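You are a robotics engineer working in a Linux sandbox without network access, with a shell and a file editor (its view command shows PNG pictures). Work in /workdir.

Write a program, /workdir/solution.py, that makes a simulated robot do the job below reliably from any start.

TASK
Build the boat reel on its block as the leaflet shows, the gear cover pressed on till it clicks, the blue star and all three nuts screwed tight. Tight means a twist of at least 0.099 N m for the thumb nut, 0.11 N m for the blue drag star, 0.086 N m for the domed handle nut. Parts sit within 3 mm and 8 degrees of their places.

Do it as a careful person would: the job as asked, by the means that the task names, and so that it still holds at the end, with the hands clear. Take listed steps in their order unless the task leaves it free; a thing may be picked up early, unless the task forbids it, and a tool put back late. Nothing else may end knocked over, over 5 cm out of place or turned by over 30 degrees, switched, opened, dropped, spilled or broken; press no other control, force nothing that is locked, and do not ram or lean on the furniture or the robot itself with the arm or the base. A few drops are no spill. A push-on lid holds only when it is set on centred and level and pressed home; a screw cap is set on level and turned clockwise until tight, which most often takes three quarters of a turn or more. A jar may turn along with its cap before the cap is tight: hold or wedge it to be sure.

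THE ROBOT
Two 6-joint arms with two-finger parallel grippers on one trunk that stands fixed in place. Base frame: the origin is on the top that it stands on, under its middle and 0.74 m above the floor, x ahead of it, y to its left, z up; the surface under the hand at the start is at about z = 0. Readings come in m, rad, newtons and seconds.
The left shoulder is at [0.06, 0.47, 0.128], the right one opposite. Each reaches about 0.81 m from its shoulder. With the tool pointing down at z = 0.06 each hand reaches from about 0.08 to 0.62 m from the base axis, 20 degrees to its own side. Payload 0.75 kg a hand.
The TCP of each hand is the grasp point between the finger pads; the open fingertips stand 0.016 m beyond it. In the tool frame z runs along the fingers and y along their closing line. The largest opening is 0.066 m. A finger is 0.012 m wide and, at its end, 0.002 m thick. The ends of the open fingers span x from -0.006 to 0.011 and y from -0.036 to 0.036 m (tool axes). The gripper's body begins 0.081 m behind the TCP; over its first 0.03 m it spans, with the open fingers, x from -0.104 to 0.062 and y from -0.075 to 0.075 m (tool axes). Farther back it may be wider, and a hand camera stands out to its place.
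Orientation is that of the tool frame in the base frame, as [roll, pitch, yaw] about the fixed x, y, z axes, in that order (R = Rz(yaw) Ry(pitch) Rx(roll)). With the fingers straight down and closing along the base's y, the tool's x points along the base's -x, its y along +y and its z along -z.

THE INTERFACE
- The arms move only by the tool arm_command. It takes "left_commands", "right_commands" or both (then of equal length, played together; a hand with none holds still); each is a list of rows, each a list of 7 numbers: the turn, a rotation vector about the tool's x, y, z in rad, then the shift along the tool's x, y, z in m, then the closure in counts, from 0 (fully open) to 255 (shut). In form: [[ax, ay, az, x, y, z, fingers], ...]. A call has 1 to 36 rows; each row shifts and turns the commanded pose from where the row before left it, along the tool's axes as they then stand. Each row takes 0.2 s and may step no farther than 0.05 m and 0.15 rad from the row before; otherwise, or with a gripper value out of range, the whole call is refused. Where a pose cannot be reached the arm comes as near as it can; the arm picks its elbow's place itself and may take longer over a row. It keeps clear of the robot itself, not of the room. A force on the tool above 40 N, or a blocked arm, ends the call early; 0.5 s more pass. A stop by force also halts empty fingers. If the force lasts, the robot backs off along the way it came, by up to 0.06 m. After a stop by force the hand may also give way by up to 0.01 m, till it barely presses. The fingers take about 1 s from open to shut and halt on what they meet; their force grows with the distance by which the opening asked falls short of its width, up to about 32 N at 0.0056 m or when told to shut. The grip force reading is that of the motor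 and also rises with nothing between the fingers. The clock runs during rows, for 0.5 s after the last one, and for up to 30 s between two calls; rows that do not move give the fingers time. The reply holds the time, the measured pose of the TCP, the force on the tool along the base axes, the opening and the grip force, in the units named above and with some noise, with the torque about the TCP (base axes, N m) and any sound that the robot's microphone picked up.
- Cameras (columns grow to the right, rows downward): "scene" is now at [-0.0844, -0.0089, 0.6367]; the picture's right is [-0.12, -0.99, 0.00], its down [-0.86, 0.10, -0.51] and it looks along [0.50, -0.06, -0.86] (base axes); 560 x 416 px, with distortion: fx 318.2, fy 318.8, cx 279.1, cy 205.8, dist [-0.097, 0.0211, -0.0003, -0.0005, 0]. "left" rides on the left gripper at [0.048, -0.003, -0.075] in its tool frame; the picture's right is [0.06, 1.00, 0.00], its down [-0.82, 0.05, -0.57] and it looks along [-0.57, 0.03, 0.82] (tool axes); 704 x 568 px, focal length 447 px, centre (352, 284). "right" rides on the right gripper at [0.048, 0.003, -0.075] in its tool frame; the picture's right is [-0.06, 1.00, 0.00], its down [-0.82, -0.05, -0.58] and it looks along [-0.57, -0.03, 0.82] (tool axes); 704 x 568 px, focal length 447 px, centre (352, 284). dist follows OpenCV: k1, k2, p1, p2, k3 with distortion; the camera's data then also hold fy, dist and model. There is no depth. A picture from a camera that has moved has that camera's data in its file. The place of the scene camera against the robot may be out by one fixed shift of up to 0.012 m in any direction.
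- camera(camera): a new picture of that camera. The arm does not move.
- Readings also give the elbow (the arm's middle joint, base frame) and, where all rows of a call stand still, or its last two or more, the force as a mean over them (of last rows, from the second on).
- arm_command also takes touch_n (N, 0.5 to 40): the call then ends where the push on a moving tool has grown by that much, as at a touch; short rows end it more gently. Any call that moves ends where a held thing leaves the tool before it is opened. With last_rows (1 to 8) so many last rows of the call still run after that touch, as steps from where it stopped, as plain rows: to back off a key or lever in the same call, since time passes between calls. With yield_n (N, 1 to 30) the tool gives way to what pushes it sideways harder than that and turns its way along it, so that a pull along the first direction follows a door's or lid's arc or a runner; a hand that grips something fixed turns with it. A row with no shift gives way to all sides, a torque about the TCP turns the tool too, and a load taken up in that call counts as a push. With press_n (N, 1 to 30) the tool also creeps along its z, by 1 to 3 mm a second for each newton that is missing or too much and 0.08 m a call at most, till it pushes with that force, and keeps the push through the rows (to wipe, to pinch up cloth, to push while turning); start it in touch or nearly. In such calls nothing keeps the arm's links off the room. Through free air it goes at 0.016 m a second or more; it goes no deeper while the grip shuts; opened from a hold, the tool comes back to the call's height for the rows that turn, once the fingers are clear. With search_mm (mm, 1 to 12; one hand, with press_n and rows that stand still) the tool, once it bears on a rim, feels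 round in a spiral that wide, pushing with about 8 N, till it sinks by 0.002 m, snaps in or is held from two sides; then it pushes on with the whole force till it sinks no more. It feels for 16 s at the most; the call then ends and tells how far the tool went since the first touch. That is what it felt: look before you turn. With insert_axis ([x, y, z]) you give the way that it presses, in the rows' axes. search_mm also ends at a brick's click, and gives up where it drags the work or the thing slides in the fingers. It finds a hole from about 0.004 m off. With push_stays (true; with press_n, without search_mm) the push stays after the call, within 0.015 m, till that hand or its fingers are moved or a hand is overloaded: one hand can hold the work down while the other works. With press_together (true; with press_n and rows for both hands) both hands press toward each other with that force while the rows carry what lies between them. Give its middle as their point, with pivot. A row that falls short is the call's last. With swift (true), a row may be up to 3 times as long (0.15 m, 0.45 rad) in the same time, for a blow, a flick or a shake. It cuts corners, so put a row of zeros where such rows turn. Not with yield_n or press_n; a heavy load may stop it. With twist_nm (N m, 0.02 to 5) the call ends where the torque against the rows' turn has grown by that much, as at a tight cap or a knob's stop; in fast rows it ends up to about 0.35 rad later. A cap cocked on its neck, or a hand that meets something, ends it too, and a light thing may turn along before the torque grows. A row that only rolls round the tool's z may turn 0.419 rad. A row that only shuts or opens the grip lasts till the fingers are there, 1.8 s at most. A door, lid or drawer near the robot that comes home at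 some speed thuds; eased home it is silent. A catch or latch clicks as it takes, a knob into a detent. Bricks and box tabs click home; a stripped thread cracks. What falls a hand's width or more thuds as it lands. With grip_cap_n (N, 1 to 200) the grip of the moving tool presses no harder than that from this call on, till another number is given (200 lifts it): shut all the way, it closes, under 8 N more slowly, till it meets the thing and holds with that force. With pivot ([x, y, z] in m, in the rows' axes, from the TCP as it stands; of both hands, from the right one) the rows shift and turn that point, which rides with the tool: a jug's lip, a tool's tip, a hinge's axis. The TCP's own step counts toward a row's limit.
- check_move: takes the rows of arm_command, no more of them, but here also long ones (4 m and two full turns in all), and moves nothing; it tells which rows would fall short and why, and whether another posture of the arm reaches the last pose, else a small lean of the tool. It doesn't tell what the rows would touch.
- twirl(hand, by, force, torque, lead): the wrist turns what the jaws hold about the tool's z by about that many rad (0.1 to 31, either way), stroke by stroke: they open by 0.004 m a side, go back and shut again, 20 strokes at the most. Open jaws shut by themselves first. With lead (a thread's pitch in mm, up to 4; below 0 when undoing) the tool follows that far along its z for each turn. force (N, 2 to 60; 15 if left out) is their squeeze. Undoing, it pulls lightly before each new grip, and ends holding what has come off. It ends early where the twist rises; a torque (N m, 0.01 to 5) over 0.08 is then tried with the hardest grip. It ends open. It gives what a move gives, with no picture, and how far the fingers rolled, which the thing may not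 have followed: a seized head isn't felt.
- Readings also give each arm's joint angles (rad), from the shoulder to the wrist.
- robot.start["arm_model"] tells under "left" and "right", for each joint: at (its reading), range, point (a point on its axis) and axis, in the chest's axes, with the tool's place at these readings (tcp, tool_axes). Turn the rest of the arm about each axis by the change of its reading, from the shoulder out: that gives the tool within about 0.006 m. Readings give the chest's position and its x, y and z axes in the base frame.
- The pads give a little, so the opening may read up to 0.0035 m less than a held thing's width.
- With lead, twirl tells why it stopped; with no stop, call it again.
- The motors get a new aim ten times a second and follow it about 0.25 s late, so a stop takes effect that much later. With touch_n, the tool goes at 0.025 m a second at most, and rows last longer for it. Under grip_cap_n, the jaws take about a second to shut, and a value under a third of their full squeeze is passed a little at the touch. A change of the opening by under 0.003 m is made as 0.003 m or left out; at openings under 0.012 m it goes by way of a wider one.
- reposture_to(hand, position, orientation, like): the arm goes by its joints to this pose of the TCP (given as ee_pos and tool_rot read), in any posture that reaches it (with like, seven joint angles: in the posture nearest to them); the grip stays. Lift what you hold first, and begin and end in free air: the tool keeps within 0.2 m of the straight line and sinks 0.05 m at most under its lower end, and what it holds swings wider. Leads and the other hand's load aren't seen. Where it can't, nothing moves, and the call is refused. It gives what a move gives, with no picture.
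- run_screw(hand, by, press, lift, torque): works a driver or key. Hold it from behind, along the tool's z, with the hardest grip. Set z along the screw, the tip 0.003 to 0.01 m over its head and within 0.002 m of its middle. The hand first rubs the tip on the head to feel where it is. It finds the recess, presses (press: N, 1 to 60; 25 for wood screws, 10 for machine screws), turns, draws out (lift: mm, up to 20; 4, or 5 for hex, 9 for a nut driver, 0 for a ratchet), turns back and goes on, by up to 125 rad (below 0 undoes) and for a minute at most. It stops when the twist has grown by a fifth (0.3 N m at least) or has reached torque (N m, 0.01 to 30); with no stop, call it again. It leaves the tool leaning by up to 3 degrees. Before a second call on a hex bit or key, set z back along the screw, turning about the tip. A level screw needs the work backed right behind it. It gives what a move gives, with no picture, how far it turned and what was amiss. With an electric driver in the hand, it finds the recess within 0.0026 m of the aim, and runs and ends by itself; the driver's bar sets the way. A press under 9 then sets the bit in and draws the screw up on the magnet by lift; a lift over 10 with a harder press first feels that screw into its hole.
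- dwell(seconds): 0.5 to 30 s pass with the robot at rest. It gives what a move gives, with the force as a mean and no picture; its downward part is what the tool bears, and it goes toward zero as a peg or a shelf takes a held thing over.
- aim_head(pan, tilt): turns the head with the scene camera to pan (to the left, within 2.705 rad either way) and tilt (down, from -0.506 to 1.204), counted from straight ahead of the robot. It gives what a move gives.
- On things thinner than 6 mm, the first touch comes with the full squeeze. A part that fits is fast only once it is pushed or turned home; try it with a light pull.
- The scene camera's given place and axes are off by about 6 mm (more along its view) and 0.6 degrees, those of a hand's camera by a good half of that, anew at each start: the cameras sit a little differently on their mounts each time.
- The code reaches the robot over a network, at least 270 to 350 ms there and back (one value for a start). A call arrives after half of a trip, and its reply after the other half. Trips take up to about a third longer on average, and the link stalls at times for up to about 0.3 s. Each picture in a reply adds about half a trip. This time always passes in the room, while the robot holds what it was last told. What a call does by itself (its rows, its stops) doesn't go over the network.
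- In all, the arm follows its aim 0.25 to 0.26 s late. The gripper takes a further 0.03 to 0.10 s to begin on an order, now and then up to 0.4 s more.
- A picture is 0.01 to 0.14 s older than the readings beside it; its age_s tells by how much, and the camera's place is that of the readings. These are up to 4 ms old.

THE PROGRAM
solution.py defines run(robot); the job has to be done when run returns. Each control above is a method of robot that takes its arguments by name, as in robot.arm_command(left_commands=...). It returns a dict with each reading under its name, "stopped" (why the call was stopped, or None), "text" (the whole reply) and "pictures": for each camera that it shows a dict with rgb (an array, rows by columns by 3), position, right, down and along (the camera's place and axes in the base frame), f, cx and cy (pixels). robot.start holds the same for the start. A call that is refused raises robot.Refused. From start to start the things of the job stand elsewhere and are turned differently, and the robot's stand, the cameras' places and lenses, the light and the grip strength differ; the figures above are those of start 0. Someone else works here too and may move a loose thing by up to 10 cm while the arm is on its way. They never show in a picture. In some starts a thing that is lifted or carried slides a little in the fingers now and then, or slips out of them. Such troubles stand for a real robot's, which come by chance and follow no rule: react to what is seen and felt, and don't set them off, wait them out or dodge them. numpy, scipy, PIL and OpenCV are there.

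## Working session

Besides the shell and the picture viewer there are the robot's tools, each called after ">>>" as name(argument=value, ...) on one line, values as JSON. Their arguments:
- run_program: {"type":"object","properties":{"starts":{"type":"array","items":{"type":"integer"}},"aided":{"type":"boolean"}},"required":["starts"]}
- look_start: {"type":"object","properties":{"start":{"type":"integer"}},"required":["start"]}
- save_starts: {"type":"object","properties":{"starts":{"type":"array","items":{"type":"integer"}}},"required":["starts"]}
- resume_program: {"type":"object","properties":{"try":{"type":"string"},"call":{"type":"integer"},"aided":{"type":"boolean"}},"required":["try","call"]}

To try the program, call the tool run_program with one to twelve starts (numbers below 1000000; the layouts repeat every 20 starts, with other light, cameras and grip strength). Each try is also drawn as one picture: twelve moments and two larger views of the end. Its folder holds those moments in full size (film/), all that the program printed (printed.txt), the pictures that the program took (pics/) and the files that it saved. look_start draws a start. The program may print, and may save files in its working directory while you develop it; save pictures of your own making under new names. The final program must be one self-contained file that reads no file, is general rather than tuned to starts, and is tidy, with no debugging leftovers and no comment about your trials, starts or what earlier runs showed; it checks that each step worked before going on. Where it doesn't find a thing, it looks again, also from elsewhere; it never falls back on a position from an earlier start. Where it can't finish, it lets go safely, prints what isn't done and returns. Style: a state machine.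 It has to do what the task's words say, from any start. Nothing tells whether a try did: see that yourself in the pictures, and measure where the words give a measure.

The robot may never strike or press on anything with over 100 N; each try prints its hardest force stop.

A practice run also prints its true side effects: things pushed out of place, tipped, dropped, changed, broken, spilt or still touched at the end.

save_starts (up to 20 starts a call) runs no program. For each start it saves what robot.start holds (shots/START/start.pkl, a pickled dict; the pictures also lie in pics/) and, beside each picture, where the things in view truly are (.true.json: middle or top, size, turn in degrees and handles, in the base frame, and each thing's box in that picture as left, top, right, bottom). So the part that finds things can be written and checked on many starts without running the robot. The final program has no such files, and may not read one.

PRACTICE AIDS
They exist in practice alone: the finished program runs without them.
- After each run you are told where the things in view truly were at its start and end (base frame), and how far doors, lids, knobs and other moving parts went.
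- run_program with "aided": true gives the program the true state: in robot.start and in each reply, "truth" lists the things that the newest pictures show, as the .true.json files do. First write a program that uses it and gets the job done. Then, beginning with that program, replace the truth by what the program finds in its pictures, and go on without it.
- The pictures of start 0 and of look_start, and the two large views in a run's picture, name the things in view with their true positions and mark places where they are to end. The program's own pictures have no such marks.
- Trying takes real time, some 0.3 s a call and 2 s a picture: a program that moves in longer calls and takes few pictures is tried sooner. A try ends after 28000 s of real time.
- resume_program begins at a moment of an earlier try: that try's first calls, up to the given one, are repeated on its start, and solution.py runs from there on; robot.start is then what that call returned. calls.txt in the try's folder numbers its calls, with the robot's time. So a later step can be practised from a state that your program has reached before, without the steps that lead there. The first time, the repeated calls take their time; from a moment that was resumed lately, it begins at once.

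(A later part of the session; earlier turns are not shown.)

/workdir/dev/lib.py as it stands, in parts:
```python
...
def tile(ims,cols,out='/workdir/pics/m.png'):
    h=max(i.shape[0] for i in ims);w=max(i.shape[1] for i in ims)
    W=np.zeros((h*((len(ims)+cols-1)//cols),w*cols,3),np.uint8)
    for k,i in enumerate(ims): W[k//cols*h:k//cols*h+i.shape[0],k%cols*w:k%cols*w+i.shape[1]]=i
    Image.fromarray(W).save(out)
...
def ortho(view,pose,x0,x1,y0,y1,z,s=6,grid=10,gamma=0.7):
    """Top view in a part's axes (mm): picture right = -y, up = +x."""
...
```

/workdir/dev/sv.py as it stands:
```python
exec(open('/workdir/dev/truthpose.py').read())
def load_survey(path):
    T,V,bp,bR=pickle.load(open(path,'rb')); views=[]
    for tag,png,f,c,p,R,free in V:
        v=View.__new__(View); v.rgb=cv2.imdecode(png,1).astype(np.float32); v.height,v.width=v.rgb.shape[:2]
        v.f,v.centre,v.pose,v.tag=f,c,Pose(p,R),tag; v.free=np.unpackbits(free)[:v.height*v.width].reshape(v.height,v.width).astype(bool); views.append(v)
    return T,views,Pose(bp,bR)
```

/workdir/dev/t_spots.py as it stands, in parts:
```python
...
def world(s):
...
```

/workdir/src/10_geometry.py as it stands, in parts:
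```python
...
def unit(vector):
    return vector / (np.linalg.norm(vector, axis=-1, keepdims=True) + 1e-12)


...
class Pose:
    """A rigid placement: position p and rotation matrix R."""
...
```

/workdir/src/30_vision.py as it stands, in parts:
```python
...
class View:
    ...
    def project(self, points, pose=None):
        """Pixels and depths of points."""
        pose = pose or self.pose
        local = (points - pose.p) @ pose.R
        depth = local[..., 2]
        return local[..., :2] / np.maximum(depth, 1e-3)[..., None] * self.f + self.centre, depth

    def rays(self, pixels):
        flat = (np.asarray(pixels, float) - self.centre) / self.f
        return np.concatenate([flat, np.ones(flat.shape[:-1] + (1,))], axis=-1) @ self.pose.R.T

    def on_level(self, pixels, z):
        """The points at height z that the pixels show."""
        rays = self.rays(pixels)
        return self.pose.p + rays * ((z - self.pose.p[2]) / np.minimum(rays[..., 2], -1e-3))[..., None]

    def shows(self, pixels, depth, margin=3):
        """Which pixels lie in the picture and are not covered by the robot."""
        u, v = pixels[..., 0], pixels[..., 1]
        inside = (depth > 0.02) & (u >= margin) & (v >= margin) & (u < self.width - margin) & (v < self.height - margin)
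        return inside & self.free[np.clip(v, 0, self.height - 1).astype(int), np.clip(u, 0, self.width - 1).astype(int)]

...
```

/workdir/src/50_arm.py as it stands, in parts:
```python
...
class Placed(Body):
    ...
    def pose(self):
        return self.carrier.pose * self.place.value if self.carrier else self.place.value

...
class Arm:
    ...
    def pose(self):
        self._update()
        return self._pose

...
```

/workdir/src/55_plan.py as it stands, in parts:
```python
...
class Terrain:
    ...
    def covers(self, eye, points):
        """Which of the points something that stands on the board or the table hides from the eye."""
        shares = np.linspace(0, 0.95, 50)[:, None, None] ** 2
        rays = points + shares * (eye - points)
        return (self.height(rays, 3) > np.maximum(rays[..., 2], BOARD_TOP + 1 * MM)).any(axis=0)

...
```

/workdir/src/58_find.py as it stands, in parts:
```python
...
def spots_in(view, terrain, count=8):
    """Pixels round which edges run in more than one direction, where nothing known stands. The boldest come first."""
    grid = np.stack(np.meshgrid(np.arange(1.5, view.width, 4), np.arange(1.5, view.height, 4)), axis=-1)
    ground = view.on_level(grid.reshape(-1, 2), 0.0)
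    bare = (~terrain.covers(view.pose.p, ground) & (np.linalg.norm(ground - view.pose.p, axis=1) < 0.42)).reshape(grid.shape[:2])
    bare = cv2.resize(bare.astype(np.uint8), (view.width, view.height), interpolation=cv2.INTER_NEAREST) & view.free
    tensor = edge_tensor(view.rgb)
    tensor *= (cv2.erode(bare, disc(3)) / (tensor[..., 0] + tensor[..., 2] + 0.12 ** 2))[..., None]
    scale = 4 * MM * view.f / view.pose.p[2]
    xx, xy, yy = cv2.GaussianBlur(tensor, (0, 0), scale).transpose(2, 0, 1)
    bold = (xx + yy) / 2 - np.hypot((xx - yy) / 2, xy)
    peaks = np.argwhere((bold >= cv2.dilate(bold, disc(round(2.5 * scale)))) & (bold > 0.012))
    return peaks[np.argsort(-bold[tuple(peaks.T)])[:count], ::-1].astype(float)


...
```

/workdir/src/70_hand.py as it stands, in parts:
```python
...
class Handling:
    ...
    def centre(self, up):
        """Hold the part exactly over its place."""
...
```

View /workdir/pics/m.png

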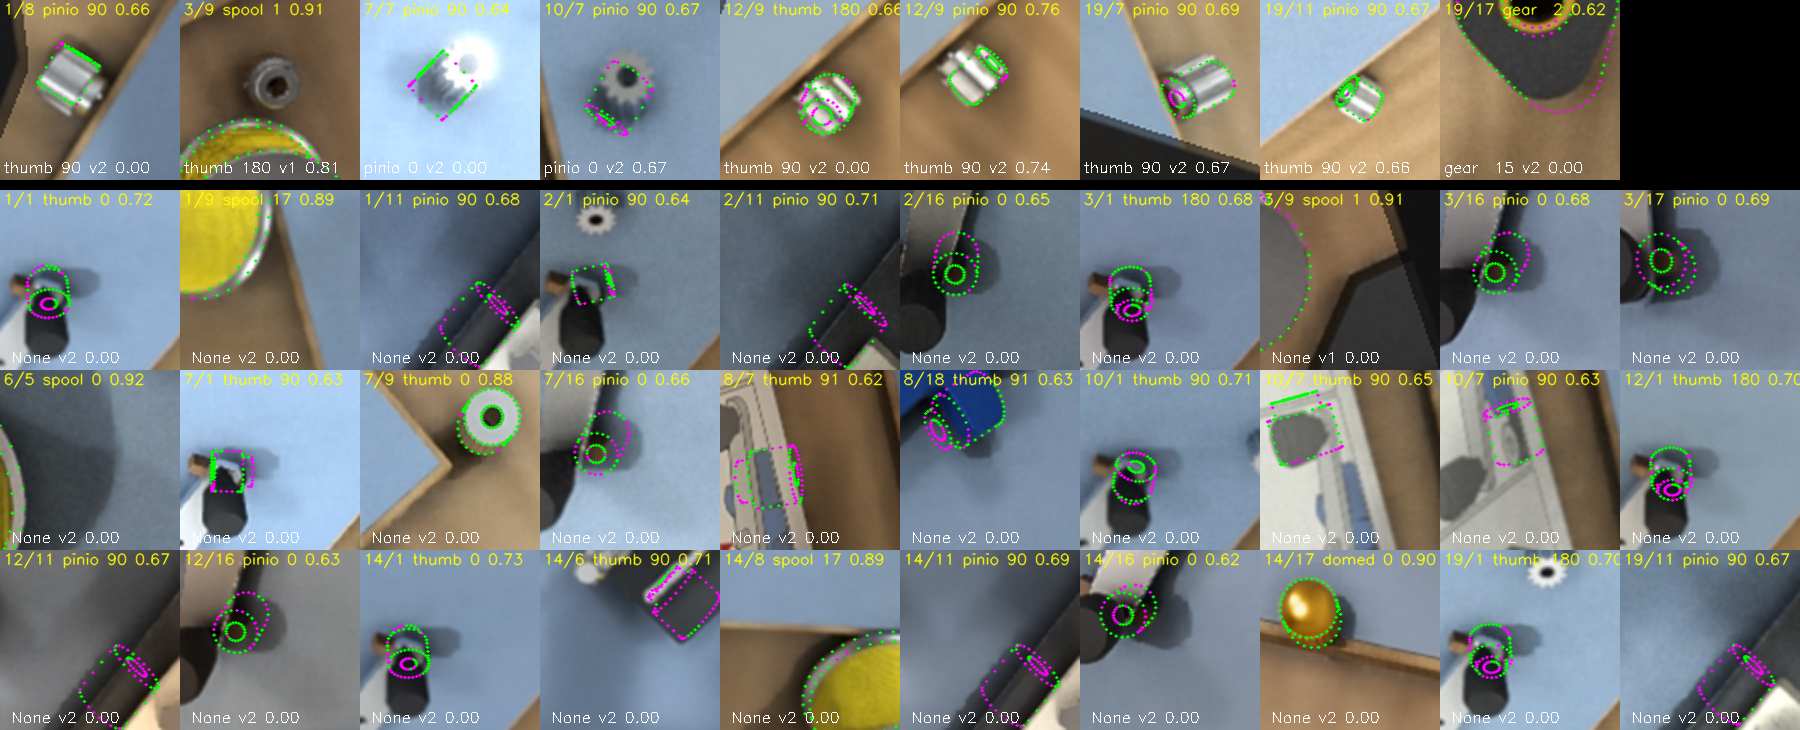

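```bash
cd /workdir && sed -i 's/    return peaks\[np.argsort(-bold\[tuple(peaks.T)\])\[:count\], ::-1\].astype(float)/    return sorted(((bold[v, u], np.array([u, v], float)) for v, u in peaks), key=lambda spot: -spot[0])[:count]/' src/58_find.py && cat > dev/t5.py <<'E'
import sys,time; sys.path.insert(0,'/workdir/dev')
from t_spots import *
TR={}; FA=[]; ims=[]
for s in (1,2,3,6,7,8,10,12,14,19):
    views,ter,known,truth=world(s); base=load_survey(f'/workdir/runs/029_start{s}/survey.pkl')[2]
    for k,v in enumerate(views):
        if v.tag=='scene': continue
        best={}
        for bo,p in spots_in(v,ter,10):
            ray=unit(v.rays(p)); d=[np.linalg.norm(np.cross(b.centre-v.pose.p,ray))/(b.kind.size+.012) for b in truth]; b=truth[np.argmin(d)] if min(d)<1 else None
            if b: best[b]=max(best.get(b,0),bo)
            else: FA.append((bo,s,k,v.on_level(p,.012)*1e3))
        for b in truth:
            if v.shows(*v.project(b.centre+np.r_[np.eye(3),-np.eye(3)]*b.kind.size)).all() and not ter.covers(v.pose.p,b.centre[None])[0] and np.linalg.norm(b.centre-v.pose.p)<.36: TR.setdefault(b.kind.name,[]).append(best.get(b,0))
    if s in(1,6,12):
        for k,sg in((9,-1),(18,1)): ims.append(ortho(views[k],base*Pose(SHOULDER*[1,sg,0]),-130,150,-150,150,0,s=1.6,grid=50))
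for n in TR: print(n,len(TR[n]),np.percentile(TR[n],[0,5,10,25,50,90])*100)
print('false',len(FA),np.percentile([f[0] for f in FA],[50,75,90,95,99])*100)
for f in sorted(FA,key=lambda f:-f[0])[:24]: print('%.3f'%f[0],f[1],f[2],f[3].round()[:2],end=' | ')
views,ter,known,truth=world(12); base=load_survey(f'/workdir/runs/029_start12/survey.pkl')[2]
ims+=[ortho(views[0],base*Pose(SHOULDER*[1,sg,0]),-130,150,-150,150,z,s=1.6,grid=50) for sg,z in((1,0),(1,20))]
tile(ims,4)
E
python dev/t5.py
```

```text
pinion 93 [ 6.03 12.19 15.11 18.01 21.41 26.24]
thumb nut 38 [ 0.   12.57 14.25 16.25 19.18 25.96]
gear cover 9 [23.62 24.38 25.14 26.94 27.64 28.9 ]
domed nut 33 [15.73 16.2  19.17 21.46 23.57 25.89]
sleeve 23 [10.49 12.62 15.74 22.92 25.97 29.46]
spool 10 [10.65 10.98 11.32 12.18 14.92 20.45]
false 927 [ 1.93  2.68  4.83  8.48 15.93]
0.189 14 17 [ 147. -273.] | 0.179 8 17 [ 147. -273.] | 0.176 3 8 [147. 272.] | 0.175 7 8 [147. 273.] | 0.175 12 8 [148. 273.] | 0.170 6 8 [146. 272.] | 0.166 6 6 [-291.  -22.] | 0.164 10 17 [ 147. -273.] | 0.160 12 17 [ 147. -272.] | 0.160 6 17 [ 147. -273.] | 0.158 1 8 [145. 272.] | 0.155 3 17 [ 147. -273.] | 0.152 2 8 [147. 273.] | 0.149 7 17 [ 146. -273.] | 0.149 8 8 [146. 272.] | 0.146 1 17 [ 147. -272.] | 0.144 19 9 [-147.  272.] | 0.136 10 8 [146. 270.] | 0.130 14 18 [-147. -270.] | 0.129 7 7 [146. 271.] | 0.129 8 18 [-147. -270.] | 0.125 10 16 [ 146. -271.] | 0.123 12 9 [-147.  271.] | 0.123 8 16 [ 146. -271.] | 
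```

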